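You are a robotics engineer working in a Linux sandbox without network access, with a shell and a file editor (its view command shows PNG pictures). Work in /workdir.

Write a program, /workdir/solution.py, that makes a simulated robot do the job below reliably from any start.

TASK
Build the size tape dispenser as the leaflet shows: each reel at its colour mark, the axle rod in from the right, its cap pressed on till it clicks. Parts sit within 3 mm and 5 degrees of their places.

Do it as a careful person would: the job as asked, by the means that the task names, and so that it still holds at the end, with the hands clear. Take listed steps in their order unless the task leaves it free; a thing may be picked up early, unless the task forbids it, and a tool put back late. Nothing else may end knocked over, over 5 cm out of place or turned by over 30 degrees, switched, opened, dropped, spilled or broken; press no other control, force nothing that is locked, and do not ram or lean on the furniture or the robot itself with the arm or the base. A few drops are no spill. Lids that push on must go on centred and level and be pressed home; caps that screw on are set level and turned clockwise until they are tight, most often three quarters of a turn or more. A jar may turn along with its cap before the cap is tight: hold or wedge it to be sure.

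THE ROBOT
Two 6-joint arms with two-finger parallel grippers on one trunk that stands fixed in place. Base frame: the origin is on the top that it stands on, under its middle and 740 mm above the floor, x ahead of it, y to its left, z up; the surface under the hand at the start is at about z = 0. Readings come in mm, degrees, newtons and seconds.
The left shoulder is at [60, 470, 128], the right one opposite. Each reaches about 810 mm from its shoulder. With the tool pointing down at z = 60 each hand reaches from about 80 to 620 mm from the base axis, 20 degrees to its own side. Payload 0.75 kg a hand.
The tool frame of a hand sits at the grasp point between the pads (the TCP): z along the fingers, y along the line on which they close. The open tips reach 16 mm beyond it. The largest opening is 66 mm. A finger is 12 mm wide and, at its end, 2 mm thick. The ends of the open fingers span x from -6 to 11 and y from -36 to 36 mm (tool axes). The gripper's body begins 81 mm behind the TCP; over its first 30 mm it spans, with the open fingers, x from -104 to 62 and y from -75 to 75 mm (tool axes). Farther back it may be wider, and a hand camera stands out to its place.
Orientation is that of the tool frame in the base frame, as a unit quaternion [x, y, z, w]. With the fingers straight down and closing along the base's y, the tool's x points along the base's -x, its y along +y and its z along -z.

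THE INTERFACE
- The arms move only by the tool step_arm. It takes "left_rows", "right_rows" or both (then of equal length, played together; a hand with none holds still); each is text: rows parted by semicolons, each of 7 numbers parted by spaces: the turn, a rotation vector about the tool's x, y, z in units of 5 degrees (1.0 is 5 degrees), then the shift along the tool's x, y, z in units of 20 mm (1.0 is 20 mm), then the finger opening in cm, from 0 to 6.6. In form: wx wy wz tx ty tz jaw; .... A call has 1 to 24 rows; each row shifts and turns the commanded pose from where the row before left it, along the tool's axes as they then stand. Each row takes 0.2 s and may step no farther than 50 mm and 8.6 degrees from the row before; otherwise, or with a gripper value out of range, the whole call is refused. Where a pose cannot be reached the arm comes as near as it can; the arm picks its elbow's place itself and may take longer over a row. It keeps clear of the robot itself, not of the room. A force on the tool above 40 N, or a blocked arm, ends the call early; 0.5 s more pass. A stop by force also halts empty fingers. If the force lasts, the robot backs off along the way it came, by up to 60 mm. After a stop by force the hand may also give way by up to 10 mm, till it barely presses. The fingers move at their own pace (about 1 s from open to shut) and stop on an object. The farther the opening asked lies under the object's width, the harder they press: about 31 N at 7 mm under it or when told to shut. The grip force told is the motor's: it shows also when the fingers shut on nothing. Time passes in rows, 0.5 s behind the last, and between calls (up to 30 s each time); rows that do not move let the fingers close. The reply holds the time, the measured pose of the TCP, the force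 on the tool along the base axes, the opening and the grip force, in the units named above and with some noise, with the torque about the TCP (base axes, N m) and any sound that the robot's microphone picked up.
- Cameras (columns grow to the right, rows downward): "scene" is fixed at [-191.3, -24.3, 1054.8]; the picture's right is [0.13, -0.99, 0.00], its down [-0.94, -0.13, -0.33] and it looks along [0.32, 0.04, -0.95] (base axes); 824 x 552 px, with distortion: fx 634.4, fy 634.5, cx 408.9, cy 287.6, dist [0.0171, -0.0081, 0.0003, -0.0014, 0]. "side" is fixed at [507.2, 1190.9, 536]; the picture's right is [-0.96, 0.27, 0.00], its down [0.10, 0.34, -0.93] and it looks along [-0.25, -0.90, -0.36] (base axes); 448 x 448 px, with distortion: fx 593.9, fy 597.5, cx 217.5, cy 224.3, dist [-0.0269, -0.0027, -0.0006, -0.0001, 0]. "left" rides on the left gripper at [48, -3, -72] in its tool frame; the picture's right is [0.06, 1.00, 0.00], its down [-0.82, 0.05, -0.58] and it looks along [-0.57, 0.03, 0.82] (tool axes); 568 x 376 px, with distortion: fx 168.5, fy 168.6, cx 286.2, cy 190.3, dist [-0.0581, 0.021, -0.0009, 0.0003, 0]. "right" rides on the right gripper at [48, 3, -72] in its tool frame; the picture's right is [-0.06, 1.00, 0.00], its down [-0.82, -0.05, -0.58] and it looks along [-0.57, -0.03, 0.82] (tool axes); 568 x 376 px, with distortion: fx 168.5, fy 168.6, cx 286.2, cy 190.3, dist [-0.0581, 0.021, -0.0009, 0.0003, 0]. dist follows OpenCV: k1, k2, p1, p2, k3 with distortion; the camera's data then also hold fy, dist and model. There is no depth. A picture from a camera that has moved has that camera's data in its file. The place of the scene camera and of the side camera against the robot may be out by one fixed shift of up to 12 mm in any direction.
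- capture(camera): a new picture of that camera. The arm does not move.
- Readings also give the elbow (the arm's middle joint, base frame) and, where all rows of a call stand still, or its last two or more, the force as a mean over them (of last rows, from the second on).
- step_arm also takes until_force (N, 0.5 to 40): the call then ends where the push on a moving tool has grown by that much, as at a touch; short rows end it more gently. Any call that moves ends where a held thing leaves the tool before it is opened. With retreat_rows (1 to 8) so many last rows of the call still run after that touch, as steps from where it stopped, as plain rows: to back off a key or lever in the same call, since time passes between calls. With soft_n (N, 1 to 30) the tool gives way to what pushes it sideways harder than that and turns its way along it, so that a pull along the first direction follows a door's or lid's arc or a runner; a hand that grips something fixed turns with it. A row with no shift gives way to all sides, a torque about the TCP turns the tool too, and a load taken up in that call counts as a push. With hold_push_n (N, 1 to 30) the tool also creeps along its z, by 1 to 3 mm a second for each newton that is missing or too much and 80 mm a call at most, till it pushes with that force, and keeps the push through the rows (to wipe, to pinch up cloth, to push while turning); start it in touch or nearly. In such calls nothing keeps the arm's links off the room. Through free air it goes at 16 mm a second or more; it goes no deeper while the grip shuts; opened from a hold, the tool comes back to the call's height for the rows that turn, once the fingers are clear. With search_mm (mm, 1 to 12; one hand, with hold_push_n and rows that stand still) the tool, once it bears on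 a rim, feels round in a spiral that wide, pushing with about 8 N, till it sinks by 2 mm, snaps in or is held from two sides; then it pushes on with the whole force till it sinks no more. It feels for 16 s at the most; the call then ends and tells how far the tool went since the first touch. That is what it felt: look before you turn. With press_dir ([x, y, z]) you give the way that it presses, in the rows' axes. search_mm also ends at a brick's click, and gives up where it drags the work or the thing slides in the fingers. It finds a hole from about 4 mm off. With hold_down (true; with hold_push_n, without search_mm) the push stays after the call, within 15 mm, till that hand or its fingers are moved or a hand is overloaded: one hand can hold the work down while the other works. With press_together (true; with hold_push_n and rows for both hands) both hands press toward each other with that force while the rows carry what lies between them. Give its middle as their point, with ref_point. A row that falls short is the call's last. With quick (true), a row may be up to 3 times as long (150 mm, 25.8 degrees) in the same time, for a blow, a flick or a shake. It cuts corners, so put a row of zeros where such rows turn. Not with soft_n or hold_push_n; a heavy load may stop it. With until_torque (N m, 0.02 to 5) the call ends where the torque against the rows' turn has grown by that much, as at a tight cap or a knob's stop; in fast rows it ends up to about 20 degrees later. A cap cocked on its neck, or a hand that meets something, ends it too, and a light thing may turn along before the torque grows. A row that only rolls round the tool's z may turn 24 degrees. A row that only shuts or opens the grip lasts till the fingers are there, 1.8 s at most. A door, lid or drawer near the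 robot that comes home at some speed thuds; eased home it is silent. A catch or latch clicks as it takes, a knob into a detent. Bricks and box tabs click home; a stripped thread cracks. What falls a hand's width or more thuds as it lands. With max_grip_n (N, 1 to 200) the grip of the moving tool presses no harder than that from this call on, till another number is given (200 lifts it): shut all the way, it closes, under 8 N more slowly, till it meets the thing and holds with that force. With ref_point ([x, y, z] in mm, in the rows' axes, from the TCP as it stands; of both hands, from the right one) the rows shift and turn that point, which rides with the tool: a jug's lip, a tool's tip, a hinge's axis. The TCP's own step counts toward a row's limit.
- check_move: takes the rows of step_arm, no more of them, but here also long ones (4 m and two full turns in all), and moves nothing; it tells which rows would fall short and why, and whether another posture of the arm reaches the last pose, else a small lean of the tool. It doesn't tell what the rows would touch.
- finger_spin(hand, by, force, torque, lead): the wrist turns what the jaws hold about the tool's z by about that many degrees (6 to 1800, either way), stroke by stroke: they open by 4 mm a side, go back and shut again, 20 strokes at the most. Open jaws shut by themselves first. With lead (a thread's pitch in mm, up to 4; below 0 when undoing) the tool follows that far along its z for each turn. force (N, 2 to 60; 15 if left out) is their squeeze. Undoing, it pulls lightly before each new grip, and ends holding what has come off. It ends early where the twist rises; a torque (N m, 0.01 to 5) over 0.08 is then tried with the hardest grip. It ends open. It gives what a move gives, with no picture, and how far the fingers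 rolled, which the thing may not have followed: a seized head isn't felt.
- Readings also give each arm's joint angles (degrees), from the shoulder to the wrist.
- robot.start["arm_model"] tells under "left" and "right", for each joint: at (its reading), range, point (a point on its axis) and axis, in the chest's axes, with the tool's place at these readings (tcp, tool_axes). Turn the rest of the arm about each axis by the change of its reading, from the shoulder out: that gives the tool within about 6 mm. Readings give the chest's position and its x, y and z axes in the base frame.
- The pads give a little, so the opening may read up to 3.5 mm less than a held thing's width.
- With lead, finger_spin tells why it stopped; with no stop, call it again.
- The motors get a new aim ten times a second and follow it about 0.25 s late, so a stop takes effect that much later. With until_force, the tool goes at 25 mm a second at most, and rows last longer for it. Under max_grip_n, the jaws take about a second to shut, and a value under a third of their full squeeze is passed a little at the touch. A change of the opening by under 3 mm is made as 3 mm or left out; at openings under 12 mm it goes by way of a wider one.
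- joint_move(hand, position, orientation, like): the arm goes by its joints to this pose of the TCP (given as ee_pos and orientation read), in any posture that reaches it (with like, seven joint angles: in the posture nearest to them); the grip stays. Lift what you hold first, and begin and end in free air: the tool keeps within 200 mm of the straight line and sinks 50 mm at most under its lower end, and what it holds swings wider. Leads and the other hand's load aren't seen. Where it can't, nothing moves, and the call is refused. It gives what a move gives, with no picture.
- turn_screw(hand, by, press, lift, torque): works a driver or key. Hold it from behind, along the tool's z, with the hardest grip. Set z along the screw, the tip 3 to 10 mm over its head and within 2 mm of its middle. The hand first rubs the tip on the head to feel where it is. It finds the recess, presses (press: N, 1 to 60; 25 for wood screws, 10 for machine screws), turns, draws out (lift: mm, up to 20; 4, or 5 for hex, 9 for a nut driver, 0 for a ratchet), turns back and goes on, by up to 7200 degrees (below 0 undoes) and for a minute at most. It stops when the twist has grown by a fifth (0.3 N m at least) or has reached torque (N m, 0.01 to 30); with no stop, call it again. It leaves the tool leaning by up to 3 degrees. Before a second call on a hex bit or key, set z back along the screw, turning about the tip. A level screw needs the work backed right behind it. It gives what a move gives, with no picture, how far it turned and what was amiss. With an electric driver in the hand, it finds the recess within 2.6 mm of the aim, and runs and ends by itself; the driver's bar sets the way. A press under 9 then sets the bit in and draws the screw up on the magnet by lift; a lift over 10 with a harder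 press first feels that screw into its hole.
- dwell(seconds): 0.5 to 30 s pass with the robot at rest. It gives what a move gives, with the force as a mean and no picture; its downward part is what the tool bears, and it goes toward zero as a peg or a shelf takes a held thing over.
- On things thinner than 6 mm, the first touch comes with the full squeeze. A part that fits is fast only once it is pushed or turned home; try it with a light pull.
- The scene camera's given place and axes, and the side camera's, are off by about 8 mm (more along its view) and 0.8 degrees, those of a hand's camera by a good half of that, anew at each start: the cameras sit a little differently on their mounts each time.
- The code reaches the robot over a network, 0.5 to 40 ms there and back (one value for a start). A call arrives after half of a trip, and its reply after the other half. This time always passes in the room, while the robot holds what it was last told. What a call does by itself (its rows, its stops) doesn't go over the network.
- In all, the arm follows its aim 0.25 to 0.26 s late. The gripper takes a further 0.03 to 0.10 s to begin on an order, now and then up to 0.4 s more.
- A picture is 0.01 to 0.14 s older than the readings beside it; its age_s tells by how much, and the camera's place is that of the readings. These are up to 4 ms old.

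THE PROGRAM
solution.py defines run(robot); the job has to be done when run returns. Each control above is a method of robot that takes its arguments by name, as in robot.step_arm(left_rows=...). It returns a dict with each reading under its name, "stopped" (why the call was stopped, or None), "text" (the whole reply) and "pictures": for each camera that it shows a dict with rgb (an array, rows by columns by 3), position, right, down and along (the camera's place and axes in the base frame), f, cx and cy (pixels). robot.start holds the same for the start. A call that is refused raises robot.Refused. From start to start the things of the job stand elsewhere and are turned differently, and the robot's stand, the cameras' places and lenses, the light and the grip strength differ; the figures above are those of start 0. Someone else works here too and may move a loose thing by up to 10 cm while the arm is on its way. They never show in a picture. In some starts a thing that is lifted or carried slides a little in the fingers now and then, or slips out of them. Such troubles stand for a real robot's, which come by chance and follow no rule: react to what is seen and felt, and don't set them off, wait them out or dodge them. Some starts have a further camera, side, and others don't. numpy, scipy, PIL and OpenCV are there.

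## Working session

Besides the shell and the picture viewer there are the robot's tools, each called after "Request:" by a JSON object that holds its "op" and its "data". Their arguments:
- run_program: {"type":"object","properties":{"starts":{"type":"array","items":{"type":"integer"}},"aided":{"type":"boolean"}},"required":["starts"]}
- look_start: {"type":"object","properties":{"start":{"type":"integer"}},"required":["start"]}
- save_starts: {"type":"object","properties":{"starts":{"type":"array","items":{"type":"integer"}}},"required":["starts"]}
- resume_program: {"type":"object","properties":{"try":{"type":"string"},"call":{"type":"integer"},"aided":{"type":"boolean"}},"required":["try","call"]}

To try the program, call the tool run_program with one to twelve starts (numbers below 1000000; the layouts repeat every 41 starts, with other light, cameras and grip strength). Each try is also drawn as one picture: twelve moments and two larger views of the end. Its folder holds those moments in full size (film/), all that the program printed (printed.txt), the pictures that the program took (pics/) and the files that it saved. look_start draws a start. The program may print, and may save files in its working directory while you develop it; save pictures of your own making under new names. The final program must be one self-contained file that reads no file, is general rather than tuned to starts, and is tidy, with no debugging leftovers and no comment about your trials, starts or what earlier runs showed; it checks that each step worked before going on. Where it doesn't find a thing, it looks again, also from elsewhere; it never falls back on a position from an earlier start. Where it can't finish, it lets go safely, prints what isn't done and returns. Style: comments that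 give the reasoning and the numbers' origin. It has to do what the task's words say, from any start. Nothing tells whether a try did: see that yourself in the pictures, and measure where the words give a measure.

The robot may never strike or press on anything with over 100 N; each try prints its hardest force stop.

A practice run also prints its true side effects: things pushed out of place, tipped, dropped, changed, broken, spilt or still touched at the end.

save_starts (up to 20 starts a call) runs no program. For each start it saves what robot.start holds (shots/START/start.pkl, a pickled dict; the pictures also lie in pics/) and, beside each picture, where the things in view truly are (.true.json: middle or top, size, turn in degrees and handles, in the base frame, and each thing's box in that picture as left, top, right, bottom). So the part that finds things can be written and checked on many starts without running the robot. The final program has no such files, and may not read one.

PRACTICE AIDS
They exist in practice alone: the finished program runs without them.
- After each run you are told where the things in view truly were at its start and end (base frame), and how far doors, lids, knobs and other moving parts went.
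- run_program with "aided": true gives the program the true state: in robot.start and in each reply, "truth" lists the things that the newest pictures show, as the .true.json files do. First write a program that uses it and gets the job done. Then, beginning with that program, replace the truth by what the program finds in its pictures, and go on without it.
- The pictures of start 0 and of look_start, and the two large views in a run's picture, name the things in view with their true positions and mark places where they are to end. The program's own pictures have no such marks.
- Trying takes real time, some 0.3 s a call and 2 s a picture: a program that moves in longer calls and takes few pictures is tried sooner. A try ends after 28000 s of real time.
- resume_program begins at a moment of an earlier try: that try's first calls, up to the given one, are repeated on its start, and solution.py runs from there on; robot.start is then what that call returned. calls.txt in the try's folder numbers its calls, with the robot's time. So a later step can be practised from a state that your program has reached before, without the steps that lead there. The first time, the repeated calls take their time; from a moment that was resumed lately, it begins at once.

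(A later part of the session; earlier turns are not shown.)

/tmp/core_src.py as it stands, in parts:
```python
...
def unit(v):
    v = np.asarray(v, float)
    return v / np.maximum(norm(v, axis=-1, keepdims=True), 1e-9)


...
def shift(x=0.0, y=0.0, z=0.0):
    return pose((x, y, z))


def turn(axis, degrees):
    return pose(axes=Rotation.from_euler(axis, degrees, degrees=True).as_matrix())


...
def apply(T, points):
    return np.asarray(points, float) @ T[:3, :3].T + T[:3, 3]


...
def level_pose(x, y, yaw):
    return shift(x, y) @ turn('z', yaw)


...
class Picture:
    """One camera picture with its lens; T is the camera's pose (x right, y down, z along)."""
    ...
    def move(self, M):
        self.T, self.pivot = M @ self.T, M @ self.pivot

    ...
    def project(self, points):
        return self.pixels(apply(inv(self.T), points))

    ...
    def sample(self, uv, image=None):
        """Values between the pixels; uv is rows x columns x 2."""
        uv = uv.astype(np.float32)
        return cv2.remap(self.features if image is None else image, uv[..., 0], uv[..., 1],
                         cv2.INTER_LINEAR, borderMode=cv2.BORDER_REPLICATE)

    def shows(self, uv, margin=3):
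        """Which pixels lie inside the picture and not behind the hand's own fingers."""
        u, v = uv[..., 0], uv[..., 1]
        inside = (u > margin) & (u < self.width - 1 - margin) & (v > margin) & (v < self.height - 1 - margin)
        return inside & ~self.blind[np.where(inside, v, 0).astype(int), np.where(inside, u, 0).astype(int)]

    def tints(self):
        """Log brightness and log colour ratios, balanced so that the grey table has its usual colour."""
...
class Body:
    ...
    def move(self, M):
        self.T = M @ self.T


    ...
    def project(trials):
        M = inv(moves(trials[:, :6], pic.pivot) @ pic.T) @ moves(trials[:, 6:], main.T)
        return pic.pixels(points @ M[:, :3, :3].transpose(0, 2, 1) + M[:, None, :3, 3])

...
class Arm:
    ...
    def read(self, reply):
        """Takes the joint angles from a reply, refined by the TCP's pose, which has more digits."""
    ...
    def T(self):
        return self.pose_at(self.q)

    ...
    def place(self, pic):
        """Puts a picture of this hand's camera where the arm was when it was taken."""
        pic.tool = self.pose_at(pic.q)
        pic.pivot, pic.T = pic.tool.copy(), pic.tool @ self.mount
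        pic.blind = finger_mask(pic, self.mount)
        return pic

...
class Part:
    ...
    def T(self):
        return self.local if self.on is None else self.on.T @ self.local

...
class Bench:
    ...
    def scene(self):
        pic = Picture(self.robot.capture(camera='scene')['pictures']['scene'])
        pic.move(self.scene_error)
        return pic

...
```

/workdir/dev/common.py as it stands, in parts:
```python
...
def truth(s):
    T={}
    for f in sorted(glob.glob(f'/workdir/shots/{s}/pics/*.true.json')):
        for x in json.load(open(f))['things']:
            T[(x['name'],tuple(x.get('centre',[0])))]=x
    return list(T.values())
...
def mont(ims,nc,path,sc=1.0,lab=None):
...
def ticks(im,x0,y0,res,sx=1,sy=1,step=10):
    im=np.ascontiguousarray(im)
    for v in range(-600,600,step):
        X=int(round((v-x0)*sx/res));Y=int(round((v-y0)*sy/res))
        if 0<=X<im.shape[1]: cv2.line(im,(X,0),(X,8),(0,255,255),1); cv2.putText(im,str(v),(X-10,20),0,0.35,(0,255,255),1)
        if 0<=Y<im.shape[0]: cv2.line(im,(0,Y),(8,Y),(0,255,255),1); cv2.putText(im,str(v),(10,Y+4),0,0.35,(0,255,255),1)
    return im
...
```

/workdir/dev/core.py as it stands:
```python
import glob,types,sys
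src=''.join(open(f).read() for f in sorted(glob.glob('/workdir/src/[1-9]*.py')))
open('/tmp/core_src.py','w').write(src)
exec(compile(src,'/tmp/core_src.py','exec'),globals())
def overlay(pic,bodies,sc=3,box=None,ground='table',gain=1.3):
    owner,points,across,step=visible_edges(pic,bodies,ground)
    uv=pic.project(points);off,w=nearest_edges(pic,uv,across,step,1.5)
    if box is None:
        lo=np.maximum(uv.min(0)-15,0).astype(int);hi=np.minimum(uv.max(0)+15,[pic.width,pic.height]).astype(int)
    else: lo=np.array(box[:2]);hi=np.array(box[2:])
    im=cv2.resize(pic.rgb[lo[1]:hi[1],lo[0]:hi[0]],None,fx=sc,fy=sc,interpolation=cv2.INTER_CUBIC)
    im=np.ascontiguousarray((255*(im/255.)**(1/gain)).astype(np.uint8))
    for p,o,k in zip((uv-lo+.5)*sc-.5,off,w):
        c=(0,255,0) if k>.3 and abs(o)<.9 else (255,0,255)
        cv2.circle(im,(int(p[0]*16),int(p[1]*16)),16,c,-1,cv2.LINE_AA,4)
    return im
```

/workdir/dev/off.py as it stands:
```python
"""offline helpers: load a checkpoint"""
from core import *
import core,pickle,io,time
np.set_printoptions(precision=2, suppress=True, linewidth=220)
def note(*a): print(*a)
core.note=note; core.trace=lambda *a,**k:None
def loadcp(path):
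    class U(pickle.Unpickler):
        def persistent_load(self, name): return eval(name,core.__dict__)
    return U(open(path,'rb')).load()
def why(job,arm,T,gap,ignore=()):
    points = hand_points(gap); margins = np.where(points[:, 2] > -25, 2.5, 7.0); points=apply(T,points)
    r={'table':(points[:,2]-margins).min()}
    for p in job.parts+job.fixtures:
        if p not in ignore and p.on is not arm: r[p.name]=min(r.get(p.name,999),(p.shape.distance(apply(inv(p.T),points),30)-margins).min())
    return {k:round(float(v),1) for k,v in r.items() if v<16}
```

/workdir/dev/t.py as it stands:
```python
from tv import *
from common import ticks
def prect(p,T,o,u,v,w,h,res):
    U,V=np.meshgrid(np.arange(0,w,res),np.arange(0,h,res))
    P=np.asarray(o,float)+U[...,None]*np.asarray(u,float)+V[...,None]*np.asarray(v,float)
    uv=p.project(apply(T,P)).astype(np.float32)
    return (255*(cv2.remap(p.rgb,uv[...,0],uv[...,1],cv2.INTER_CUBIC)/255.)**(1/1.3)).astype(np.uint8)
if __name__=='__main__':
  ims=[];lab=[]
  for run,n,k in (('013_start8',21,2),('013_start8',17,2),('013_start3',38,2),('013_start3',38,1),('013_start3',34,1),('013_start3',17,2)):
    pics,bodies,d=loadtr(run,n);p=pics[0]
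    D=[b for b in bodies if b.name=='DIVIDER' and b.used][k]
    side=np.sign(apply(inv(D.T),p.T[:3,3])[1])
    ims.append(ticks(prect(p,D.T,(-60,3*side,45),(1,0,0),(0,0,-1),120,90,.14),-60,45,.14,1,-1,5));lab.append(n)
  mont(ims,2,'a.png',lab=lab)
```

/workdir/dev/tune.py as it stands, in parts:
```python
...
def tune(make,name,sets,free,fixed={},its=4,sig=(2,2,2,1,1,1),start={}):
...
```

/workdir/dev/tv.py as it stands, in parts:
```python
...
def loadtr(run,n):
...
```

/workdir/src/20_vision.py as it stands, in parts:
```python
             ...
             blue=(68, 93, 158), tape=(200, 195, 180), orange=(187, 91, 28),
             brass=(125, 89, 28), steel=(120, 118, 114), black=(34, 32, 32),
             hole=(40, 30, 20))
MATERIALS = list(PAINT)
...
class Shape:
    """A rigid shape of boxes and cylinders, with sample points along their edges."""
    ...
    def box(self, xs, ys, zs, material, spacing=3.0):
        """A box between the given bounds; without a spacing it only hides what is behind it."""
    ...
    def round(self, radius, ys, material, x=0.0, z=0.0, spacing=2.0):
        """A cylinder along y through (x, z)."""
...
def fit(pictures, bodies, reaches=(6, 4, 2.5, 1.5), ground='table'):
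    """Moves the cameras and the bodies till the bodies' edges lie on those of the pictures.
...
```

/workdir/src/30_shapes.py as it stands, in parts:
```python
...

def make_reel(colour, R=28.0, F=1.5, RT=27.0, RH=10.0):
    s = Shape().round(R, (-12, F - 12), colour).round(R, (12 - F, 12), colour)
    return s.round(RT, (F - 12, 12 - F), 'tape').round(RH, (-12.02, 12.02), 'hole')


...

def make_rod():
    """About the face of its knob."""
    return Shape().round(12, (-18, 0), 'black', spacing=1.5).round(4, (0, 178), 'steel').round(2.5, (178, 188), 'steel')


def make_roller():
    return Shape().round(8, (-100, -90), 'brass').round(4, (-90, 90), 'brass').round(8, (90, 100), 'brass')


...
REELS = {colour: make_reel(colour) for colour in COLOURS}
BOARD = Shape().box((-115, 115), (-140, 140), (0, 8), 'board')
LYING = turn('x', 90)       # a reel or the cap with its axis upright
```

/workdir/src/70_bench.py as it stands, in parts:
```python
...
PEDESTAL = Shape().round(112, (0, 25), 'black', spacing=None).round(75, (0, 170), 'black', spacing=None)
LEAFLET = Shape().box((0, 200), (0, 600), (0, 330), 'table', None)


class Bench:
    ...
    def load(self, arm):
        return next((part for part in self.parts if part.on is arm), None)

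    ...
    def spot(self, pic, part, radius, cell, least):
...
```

View /workdir/v/a.png

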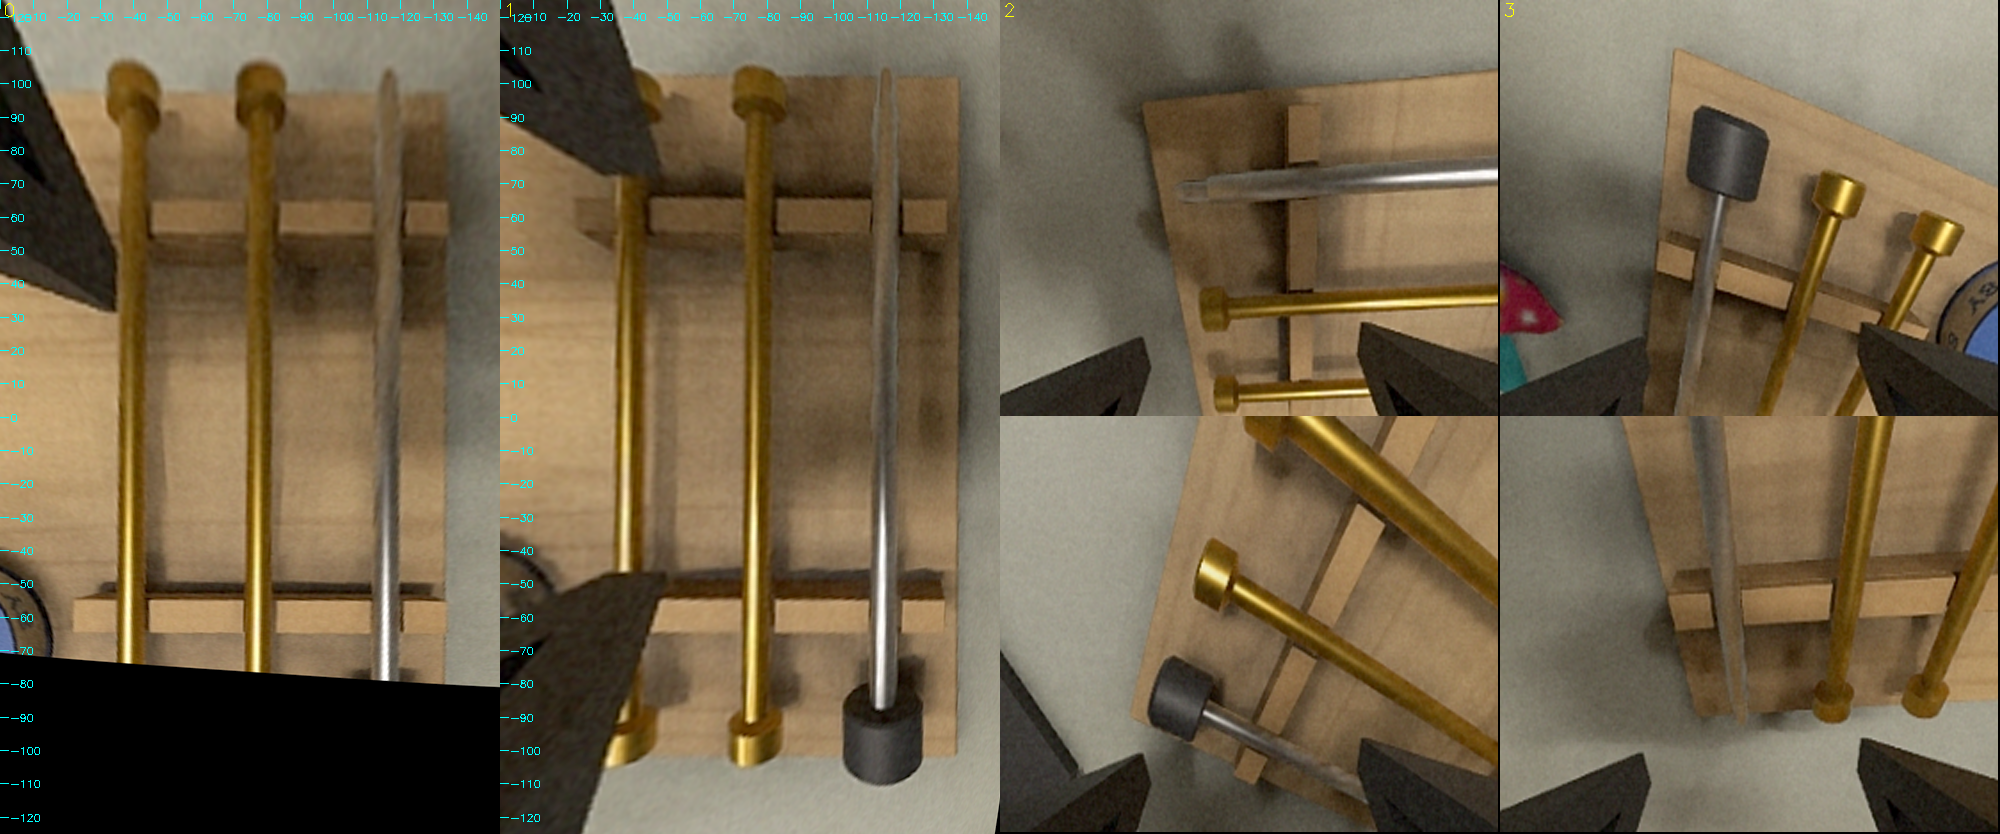

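```bash
cd /workdir && python - <<'E'
def sub(f,a,b,n=1):
    s=open(f).read(); assert a in s,(f,a); open(f,'w').write(s.replace(a,b,n))
f='src/30_shapes.py'
sub(f,"R=28.0, F=1.5, RT=27.0, RH=10.0","R=28.0, F=1.95, RT=26.7, RH=10.8")
sub(f,'''def make_rod():
    """About the face of its knob."""
    return Shape().round(12, (-18, 0), 'black', spacing=1.5).round(4, (0, 178), 'steel').round(2.5, (178, 188), 'steel')


def make_roller():
    return Shape().round(8, (-100, -90), 'brass').round(4, (-90, 90), 'brass').round(8, (90, 100), 'brass')
''','''def make_rod(KR=12.0, KL=18.0, R=4.0, L=178.0, PR=2.5, PL=188.0):
    """About the face of its knob."""
    return Shape().round(KR, (-KL, 0), 'knob', spacing=1.5).round(R, (0, L), 'steel').round(PR, (L, PL), 'steel')


def make_roller(CR=8.0, L=100.0, I=90.0, R=4.0):
    return Shape().round(CR, (-L, -I), 'brass').round(R, (-I, I), 'brass').round(CR, (I, L), 'brass')


def make_board(X=115.0, Y=140.0, H=8.0, RX=60.0, RW=5.0, RH=26.0, Y0=-134.0, Y1=-20.0, N=5.0):
    """With two notched rests for the rollers and the rod."""
    s = Shape().box((-X, X), (-Y, Y), (0, H), 'board', 4.0)
    for y0, y1 in np.r_[Y0, (np.array(RESTS)[:, None] + [-N, N]).ravel(), Y1].reshape(-1, 2):
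        for x in (-RX, RX):
            s.box((x - RW, x + RW), (y0, y1), (H, RH), 'board')
    return s
''')
sub(f,"BOARD = Shape().box((-115, 115), (-140, 140), (0, 8), 'board')","BOARD = make_board()")
sub(f,"BAYS = ","RESTS = (-115, -77, -39)                # y of the rod and the rollers on the board\nBAYS = ")
sub('src/20_vision.py',"black=(34, 32, 32),\n             hole","black=(34, 32, 32),\n             knob=(58, 56, 56), hole")
E
cd dev; cat > t2.py <<'E'
from tune import *
from t import prect,ticks
B=level_pose(296,-254,0)
sets=[]
for n in range(1,7):
    pics,bodies,d=loadtr('019_start8',n)
    for b in bodies:
        b.used=b.name in('BOARD','ROD','ROLLER')
        if b.used: b.T=shift(0,6)@b.T;b.sigma=np.array([2,2,1,1,1,1.])
    fit(pics,bodies,(7,5,3,2));print([(b.name,b.seen,round(b.match,2),b.T[:3,3].round(1)) for b in bodies if b.used])
    sets.append((pics,bodies))
tune(make_board,'BOARD',sets,['X','Y','RX','RW','RH','Y0','Y1','N'],its=3)
tune(make_roller,'ROLLER',sets,['CR','L','I','R'],its=3)
tune(make_rod,'ROD',sets,['KR','KL','R'],its=3)
ims=[]
for k in (2,5,1):
    p=sets[k][0][0];R=[b for b in sets[k][1] if b.name=='ROD'][0].T
    ims.append(ticks(prect(p,R,(-15,160,0),(0,1,0),(1,0,0),40,30,.08),160,-15,.08,1,1,5))
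for n,k in ((7,0),(8,0),(8,1)):
    pics,bodies,d=loadtr('019_start8',n);D=[b for b in bodies if b.name=='DIVIDER'][k]
    for b in bodies: b.used=b is D
    D.sigma=np.array([3,3,3,1,1,1.]);fit(pics,bodies)
    ims.append(ticks(prect(pics[0],D.T,(-20,-3,15),(1,0,0),(0,0,-1),40,30,.08),-20,15,.08,1,-1,5))
mont(ims,3,'a.png')
E
python t2.py
```

```text
[('BOARD', 211, np.float64(0.69), array([ 296.2, -254.1,   -0.3])), ('ROD', 165, np.float64(0.5), array([ 210.6, -369.3,   25.8])), ('ROLLER', 171, np.float64(0.5), array([ 295.7, -293.6,   25.8])), ('ROLLER', 166, np.float64(0.69), array([ 295.5, -331.6,   25.6]))]
[('BOARD', 281, np.float64(0.77), array([ 296.8, -253.6,   -0.2])), ('ROD', 252, np.float64(0.52), array([ 212.2, -368.8,   25.4])), ('ROLLER', 133, np.float64(0.77), array([ 296.7, -292.4,   25.6])), ('ROLLER', 248, np.float64(0.48), array([ 296.4, -330.8,   25.1]))]
[('BOARD', 268, np.float64(0.72), array([ 296.6, -253.5,    0.1])), ('ROD', 187, np.float64(0.48), array([ 209.2, -368.5,   26.1])), ('ROLLER', 125, np.float64(0.76), array([ 296.5, -292.6,   25.9])), ('ROLLER', 238, np.float64(0.47), array([ 296. , -331. ,   26.1]))]
[('BOARD', 170, np.float64(0.85), array([ 296.4, -254.2,    0.5])), ('ROD', 109, np.float64(0.6), array([ 211. , -369.3,   25.7])), ('ROLLER', 216, np.float64(0.49), array([ 296.9, -292.8,   25.7])), ('ROLLER', 168, np.float64(0.85), array([ 296.1, -331.1,   25.7]))]
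[('BOARD', 322, np.float64(0.84), array([ 296.7, -253.7,    0.3])), ('ROD', 210, np.float64(0.5), array([ 211.2, -369. ,   25.7])), ('ROLLER', 171, np.float64(0.77), array([ 296.6, -292.8,   25.7])), ('ROLLER', 201, np.float64(0.57), array([ 296.4, -331.4,   25.9]))]
[('BOARD', 163, np.float64(0.82), array([ 296.7, -254.4,   -0.9])), ('ROD', 82, np.float64(0.43), array([ 211. , -369.1,   26. ])), ('ROLLER', 96, np.float64(0.69), array([ 295.7, -293.2,   25.7])), ('ROLLER', 101, np.float64(0.48), array([ 295.5, -331.4,   25.8]))]
6 0.788 {'X': 114.8, 'Y': 139.47, 'RX': 60.18, 'RW': 4.76, 'RH': 26.0, 'Y0': -133.75, 'Y1': -20.78, 'N': 4.83}
6 0.814 {'X': 114.67, 'Y': 139.29, 'RX': 60.08, 'RW': 4.82, 'RH': 26.0, 'Y0': -133.54, 'Y1': -21.22, 'N': 4.9}
6 0.816 {'X': 114.43, 'Y': 139.04, 'RX': 59.96, 'RW': 4.79, 'RH': 25.97, 'Y0': -133.31, 'Y1': -21.24, 'N': 4.99}
[0.35 0.25 0.22 0.11 0.19 0.26 0.34 0.16]
12 0.626 {'CR': 7.78, 'L': 99.86, 'I': 90.0, 'R': 3.87}
12 0.642 {'CR': 7.74, 'L': 99.87, 'I': 90.3, 'R': 3.85}
12 0.656 {'CR': 7.73, 'L': 99.81, 'I': 90.63, 'R': 3.84}
[0.07 0.43 0.42 0.04]
6 0.532 {'KR': 11.96, 'KL': 17.87, 'R': 3.85}
6 0.541 {'KR': 11.95, 'KL': 17.81, 'R': 3.75}
6 0.536 {'KR': 11.95, 'KL': 17.83, 'R': 3.7}
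[0.12 0.24 0.05]
```

View /workdir/v/a.png

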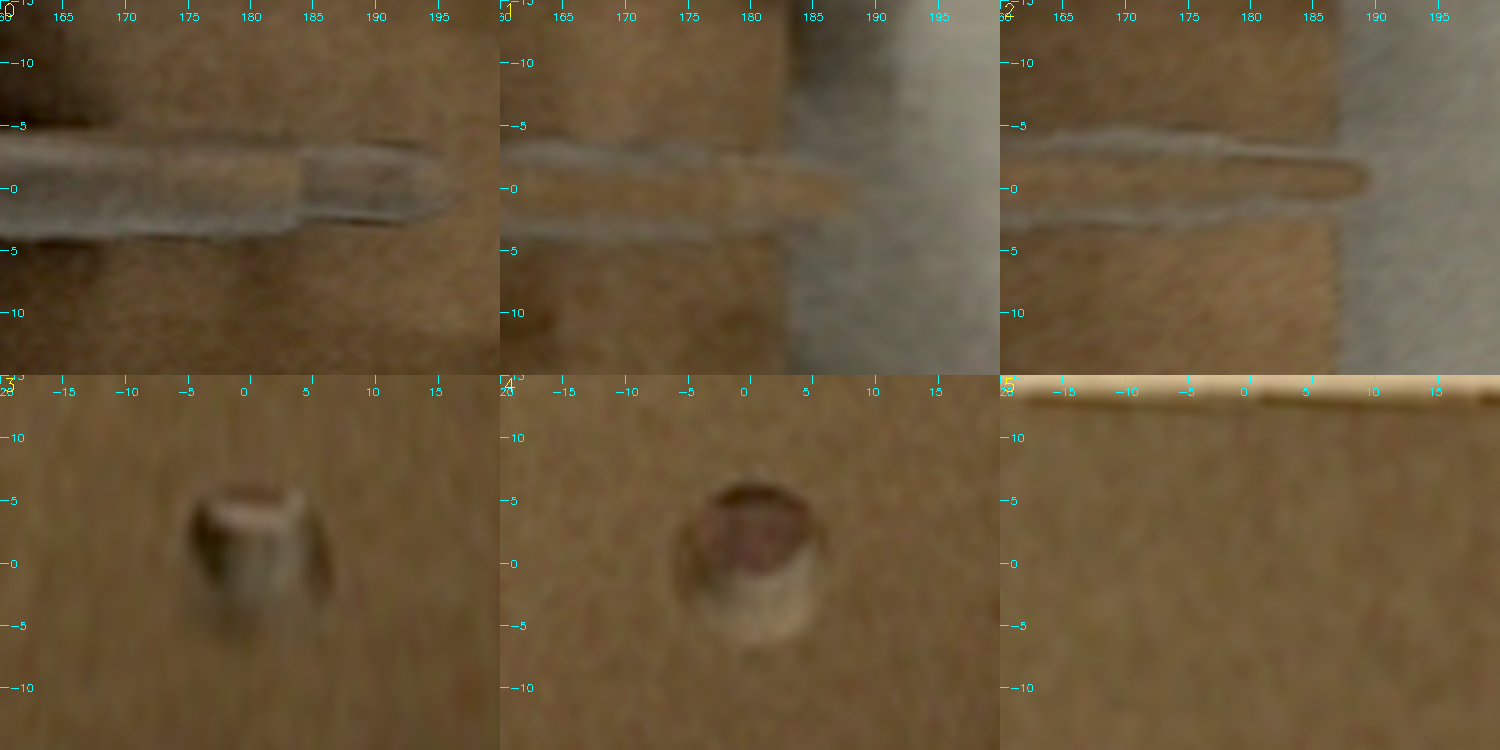

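```bash
cd /workdir && python - <<'E'
def sub(f,a,b,n=1):
    s=open(f).read(); assert a in s,(f,a); open(f,'w').write(s.replace(a,b,n))
f='src/30_shapes.py'
sub(f,"CR=8.0, L=100.0, I=90.0, R=4.0","CR=7.8, L=99.9, I=90.3, R=3.9")
sub(f,"KR=12.0, KL=18.0, R=4.0, L=178.0","KR=12.0, KL=17.9, R=3.9, L=177.0")
sub(f,"X=115.0, Y=140.0, H=8.0, RX=60.0, RW=5.0, RH=26.0, Y0=-134.0, Y1=-20.0","X=114.8, Y=139.6, H=8.0, RX=60.0, RW=4.8, RH=26.0, Y0=-133.6, Y1=-21.0")
sub(f,"LYING = ","""# The leaflet (A3, leaning back by 27 degrees) about the middle of its last two drawings, which
# show where it stands. Its room takes in its stand and 8 mm more for the doubt in that.
DRAWINGS = Shape().box((0, 1), (-95, -5), (-27, 27), 'walnut').box((0, 1), (15, 90), (-22, 12), 'walnut')
LEAFLET = Shape().box((-8, 170), (-108, 328), (-80, 232), 'table', None)
LYING = """)
f='src/70_bench.py'
sub(f,"LEAFLET = Shape().box((0, 200), (0, 600), (0, 330), 'table', None)\n","")
E
cd dev; cat > t2.py <<'E'
from off import *
from common import truth,load
for s in range(40):
    L=[t for t in truth(s) if 'leaflet' in t['name']]
    pic=Picture(load(s)['pictures']['scene'])
    f=spot(pic,DRAWINGS,shift(510,-100,65)@turn('y',27),65,150,(-4,0,4),4,2)
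    if L:
        L=L[0];T=level_pose(*L['centre'][:2],L['yaw']+90)@shift(-96.5)@turn('y',27)@shift(0,-110,73)
        print(s,[(round(a,2),(P-T)[:2,3].round()) for a,P in f])
E
python t2.py
```

```text
0 [(0.25, array([-8.,  7.])), (0.14, array([ 0., 47.]))]
1 [(0.14, array([100.,  73.])), (0.1, array([ 96., -39.]))]
2 [(0.2, array([7., 5.])), (0.14, array([ 3., 45.]))]
3 [(0.29, array([-4.,  3.])), (0.22, array([-132.,   83.]))]
5 [(0.27, array([-9., 12.])), (0.17, array([-5., 56.]))]
7 [(0.23, array([-1.,  9.])), (0.16, array([  3., 109.]))]
8 [(0.25, array([4., 2.])), (0.14, array([-0., 46.]))]
9 [(0.27, array([15., 11.])), (0.16, array([103., 107.]))]
10 [(0.25, array([12., 15.])), (0.14, array([ 8., 55.]))]
11 [(0.26, array([-2., 17.])), (0.16, array([-2., 57.]))]
12 [(0.22, array([-4., 14.])), (0.13, array([120.,  90.]))]
13 [(0.21, array([-23.,  11.])), (0.14, array([101.,  87.]))]
14 [(0.25, array([-171.,   95.])), (0.24, array([ 5., -5.]))]
15 [(0.21, array([-7., 19.])), (0.13, array([-7., 75.]))]
16 [(0.25, array([-4., -5.])), (0.16, array([-4., 35.]))]
17 [(0.17, array([ 9., -2.])), (0.1, array([125., -42.]))]
18 [(0.25, array([ 3., -1.])), (0.16, array([ 7., 39.]))]
21 [(0.26, array([18.,  6.])), (0.18, array([18., 50.]))]
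23 [(0.19, array([23., -7.])), (0.15, array([-157.,   65.]))]
24 [(0.22, array([-9., 14.])), (0.14, array([-13.,  58.]))]
26 [(0.23, array([14., 13.])), (0.17, array([-122.,  121.]))]
27 [(0.25, array([3., 8.])), (0.15, array([  7., 108.]))]
28 [(0.26, array([-8.,  4.])), (0.15, array([-8., 48.]))]
29 [(0.27, array([-2., 13.])), (0.16, array([-2., 53.]))]
30 [(0.26, array([-0., -1.])), (0.16, array([-0., 39.]))]
31 [(0.24, array([ 4., 22.])), (0.16, array([ 4., 46.]))]
32 [(0.22, array([11., 21.])), (0.13, array([11., 45.]))]
33 [(0.19, array([13.,  3.])), (0.12, array([13., 47.]))]
34 [(0.23, array([  2., -11.])), (0.12, array([-2., 33.]))]
35 [(0.26, array([ 0., 13.])), (0.17, array([ 88., 105.]))]
36 [(0.19, array([18.,  3.])), (0.13, array([18., 27.]))]
37 [(0.27, array([-9.,  3.])), (0.17, array([-9., 47.]))]
38 [(0.24, array([-17.,  38.])), (0.16, array([115.,  66.]))]
39 [(0.24, array([-5., 16.])), (0.14, array([-5., 60.]))]
```

```bash
cd /workdir && python - <<'E'
def sub(f,a,b,n=1):
    s=open(f).read(); assert a in s,(f,a); open(f,'w').write(s.replace(a,b,n))
f='src/30_shapes.py'
s=open(f).read();a=s.index("# The leaflet (A3");b=s.index("LYING = ")
s=s[:a]+'''# The room that the leaflet (A3) and its stand take up, about the middle of its lower edge,
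# with 8 mm more for the doubt in its place.
LEAFLET = Shape().box((-8, 170), (-218, 218), (-8, 305), 'table', None)
'''+s[b:]+'''

def find_leaflet(pic):
    """The pose of the leaflet, which leans back by 27 degrees, by the pattern of its eight drawings."""
    y, z = (v.ravel() for v in np.meshgrid(np.arange(-225, 226, 10.0), np.arange(-15, 240, 15.0)))
    dark = 0.3 * ((np.abs(y) > 210) | (z < 0))
    for y0, z0, half_height, depth in ((148, 200, 18, 1), (48, 195, 25, 0.4), (-52, 197, 25, 0.4), (-152, 197, 22, 0.3),
                                       (130, 50, 35, 0.3), (48, 65, 25, 0.4), (-52, 72, 24, 0.9), (-152, 72, 29, 1)):
        dark[np.hypot((y - y0) / 46, (z - z0) / half_height) < 1] = depth
    sheet, light = np.c_[0 * y, y, z], cv2.GaussianBlur(pic.tints()[..., 0], (0, 0), 2.0)
    places = np.stack(np.meshgrid(np.arange(380, 581, 5), np.arange(-180, 201, 5), [0]), -1).reshape(-1, 1, 3)
    found = []
    for yaw in (-5, 0, 5):
        lean = turn('z', yaw) @ turn('y', 27)
        uv = pic.project(places + apply(lean, sheet))
        shown = pic.shows(uv)
        a, b = (shown * (v - (shown * v).sum(1, keepdims=True) / (shown.sum(1, keepdims=True) + 1e-6))
                for v in (-pic.sample(uv, light), dark))
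        score = (unit(a) * unit(b)).sum(1) * shown.mean(1) ** 0.25
        found.append((score.max(), shift(*places[score.argmax(), 0]) @ lean))
    return max(found, key=lambda entry: entry[0])
'''
open(f,'w').write(s)
E
cd dev; cat > t2.py <<'E'
from off import *
from common import truth,load,glob,json,Image
t=time.time()
for s in range(40):
    L=[t for t in truth(s) if 'leaflet' in t['name']]
    pic=Picture(load(s)['pictures']['scene'])
    a,P=find_leaflet(pic)
    if L:
        L=L[0];T=level_pose(*L['centre'][:2],L['yaw']+90)@shift(-96.5)
        print(s,round(a,2),(P-T)[:2,3].round(),end=' | ')
    else: print(s,round(a,2),'at',P[:2,3],end=' | ')
print(time.time()-t)
for r,L in (('014_start8',(542,80,4)),('014_start3',(581,9,2))):
    f=sorted(glob.glob('../runs/%s/pics/*scene.png'%r))[-1];d=json.load(open(f[:-3]+'json'));d['rgb']=np.array(Image.open(f))[...,:3]
    job=loadcp('../runs/%s/cp_0056_survey.pkl'%r);pic=Picture(d);pic.move(job.scene_error)
    a,P=find_leaflet(pic);print(a,(P-level_pose(*L)@shift(-96.5))[:2,3],job.base.T[:2,3])
E
python t2.py
```

```text
0 0.19 [ 16. 120.] | 1 0.31 [-2.  6.] | 2 0.42 [-7. 99.] | 3 0.6 [ 0. -1.] | 4 0.35 at [500. -30.] | 5 0.29 [ -5. -85.] | 6 0.75 at [450. -55.] | 7 0.29 [ 10. -92.] | 8 0.31 [ 4. -3.] | 9 0.36 [16.  7.] | 10 0.31 [ 14. -91.] | 11 0.29 [  99. -204.] | 12 0.34 [-5.  5.] | 13 0.39 [-19.   3.] | 14 0.29 [  6. -11.] | 15 0.48 [-4. 18.] | 16 0.39 [ 1. -7.] | 17 0.33 [ 8. -8.] | 18 0.31 [  -6. -173.] | 19 0.67 at [440.  30.] | 20 0.47 at [505. -55.] | 21 0.66 [17.  3.] | 22 0.45 at [475.   5.] | 23 0.34 [21. -8.] | 24 0.56 [-11.   9.] | 25 0.75 at [440.   5.] | 26 0.66 [21.  6.] | 27 0.34 [  22. -105.] | 28 0.25 [  -6. -179.] | 29 0.22 [1. 8.] | 30 0.25 [   3. -105.] | 31 0.42 [  2. 119.] | 32 0.55 [11.  7.]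 | 33 0.45 [13. -2.] | 34 0.33 [  1. -15.] | 35 0.51 [3. 9.] | 36 0.57 [18. -1.] | 37 0.49 [-8. -2.] | 38 0.43 [-13. 129.] | 39 0.33 [-2. 13.] | 28.944180965423584
0.7507996767116767 [-0.74 -3.27] [288.    46.33]
0.7457413479332275 [5.44 4.37] [340.23   1.27]
```

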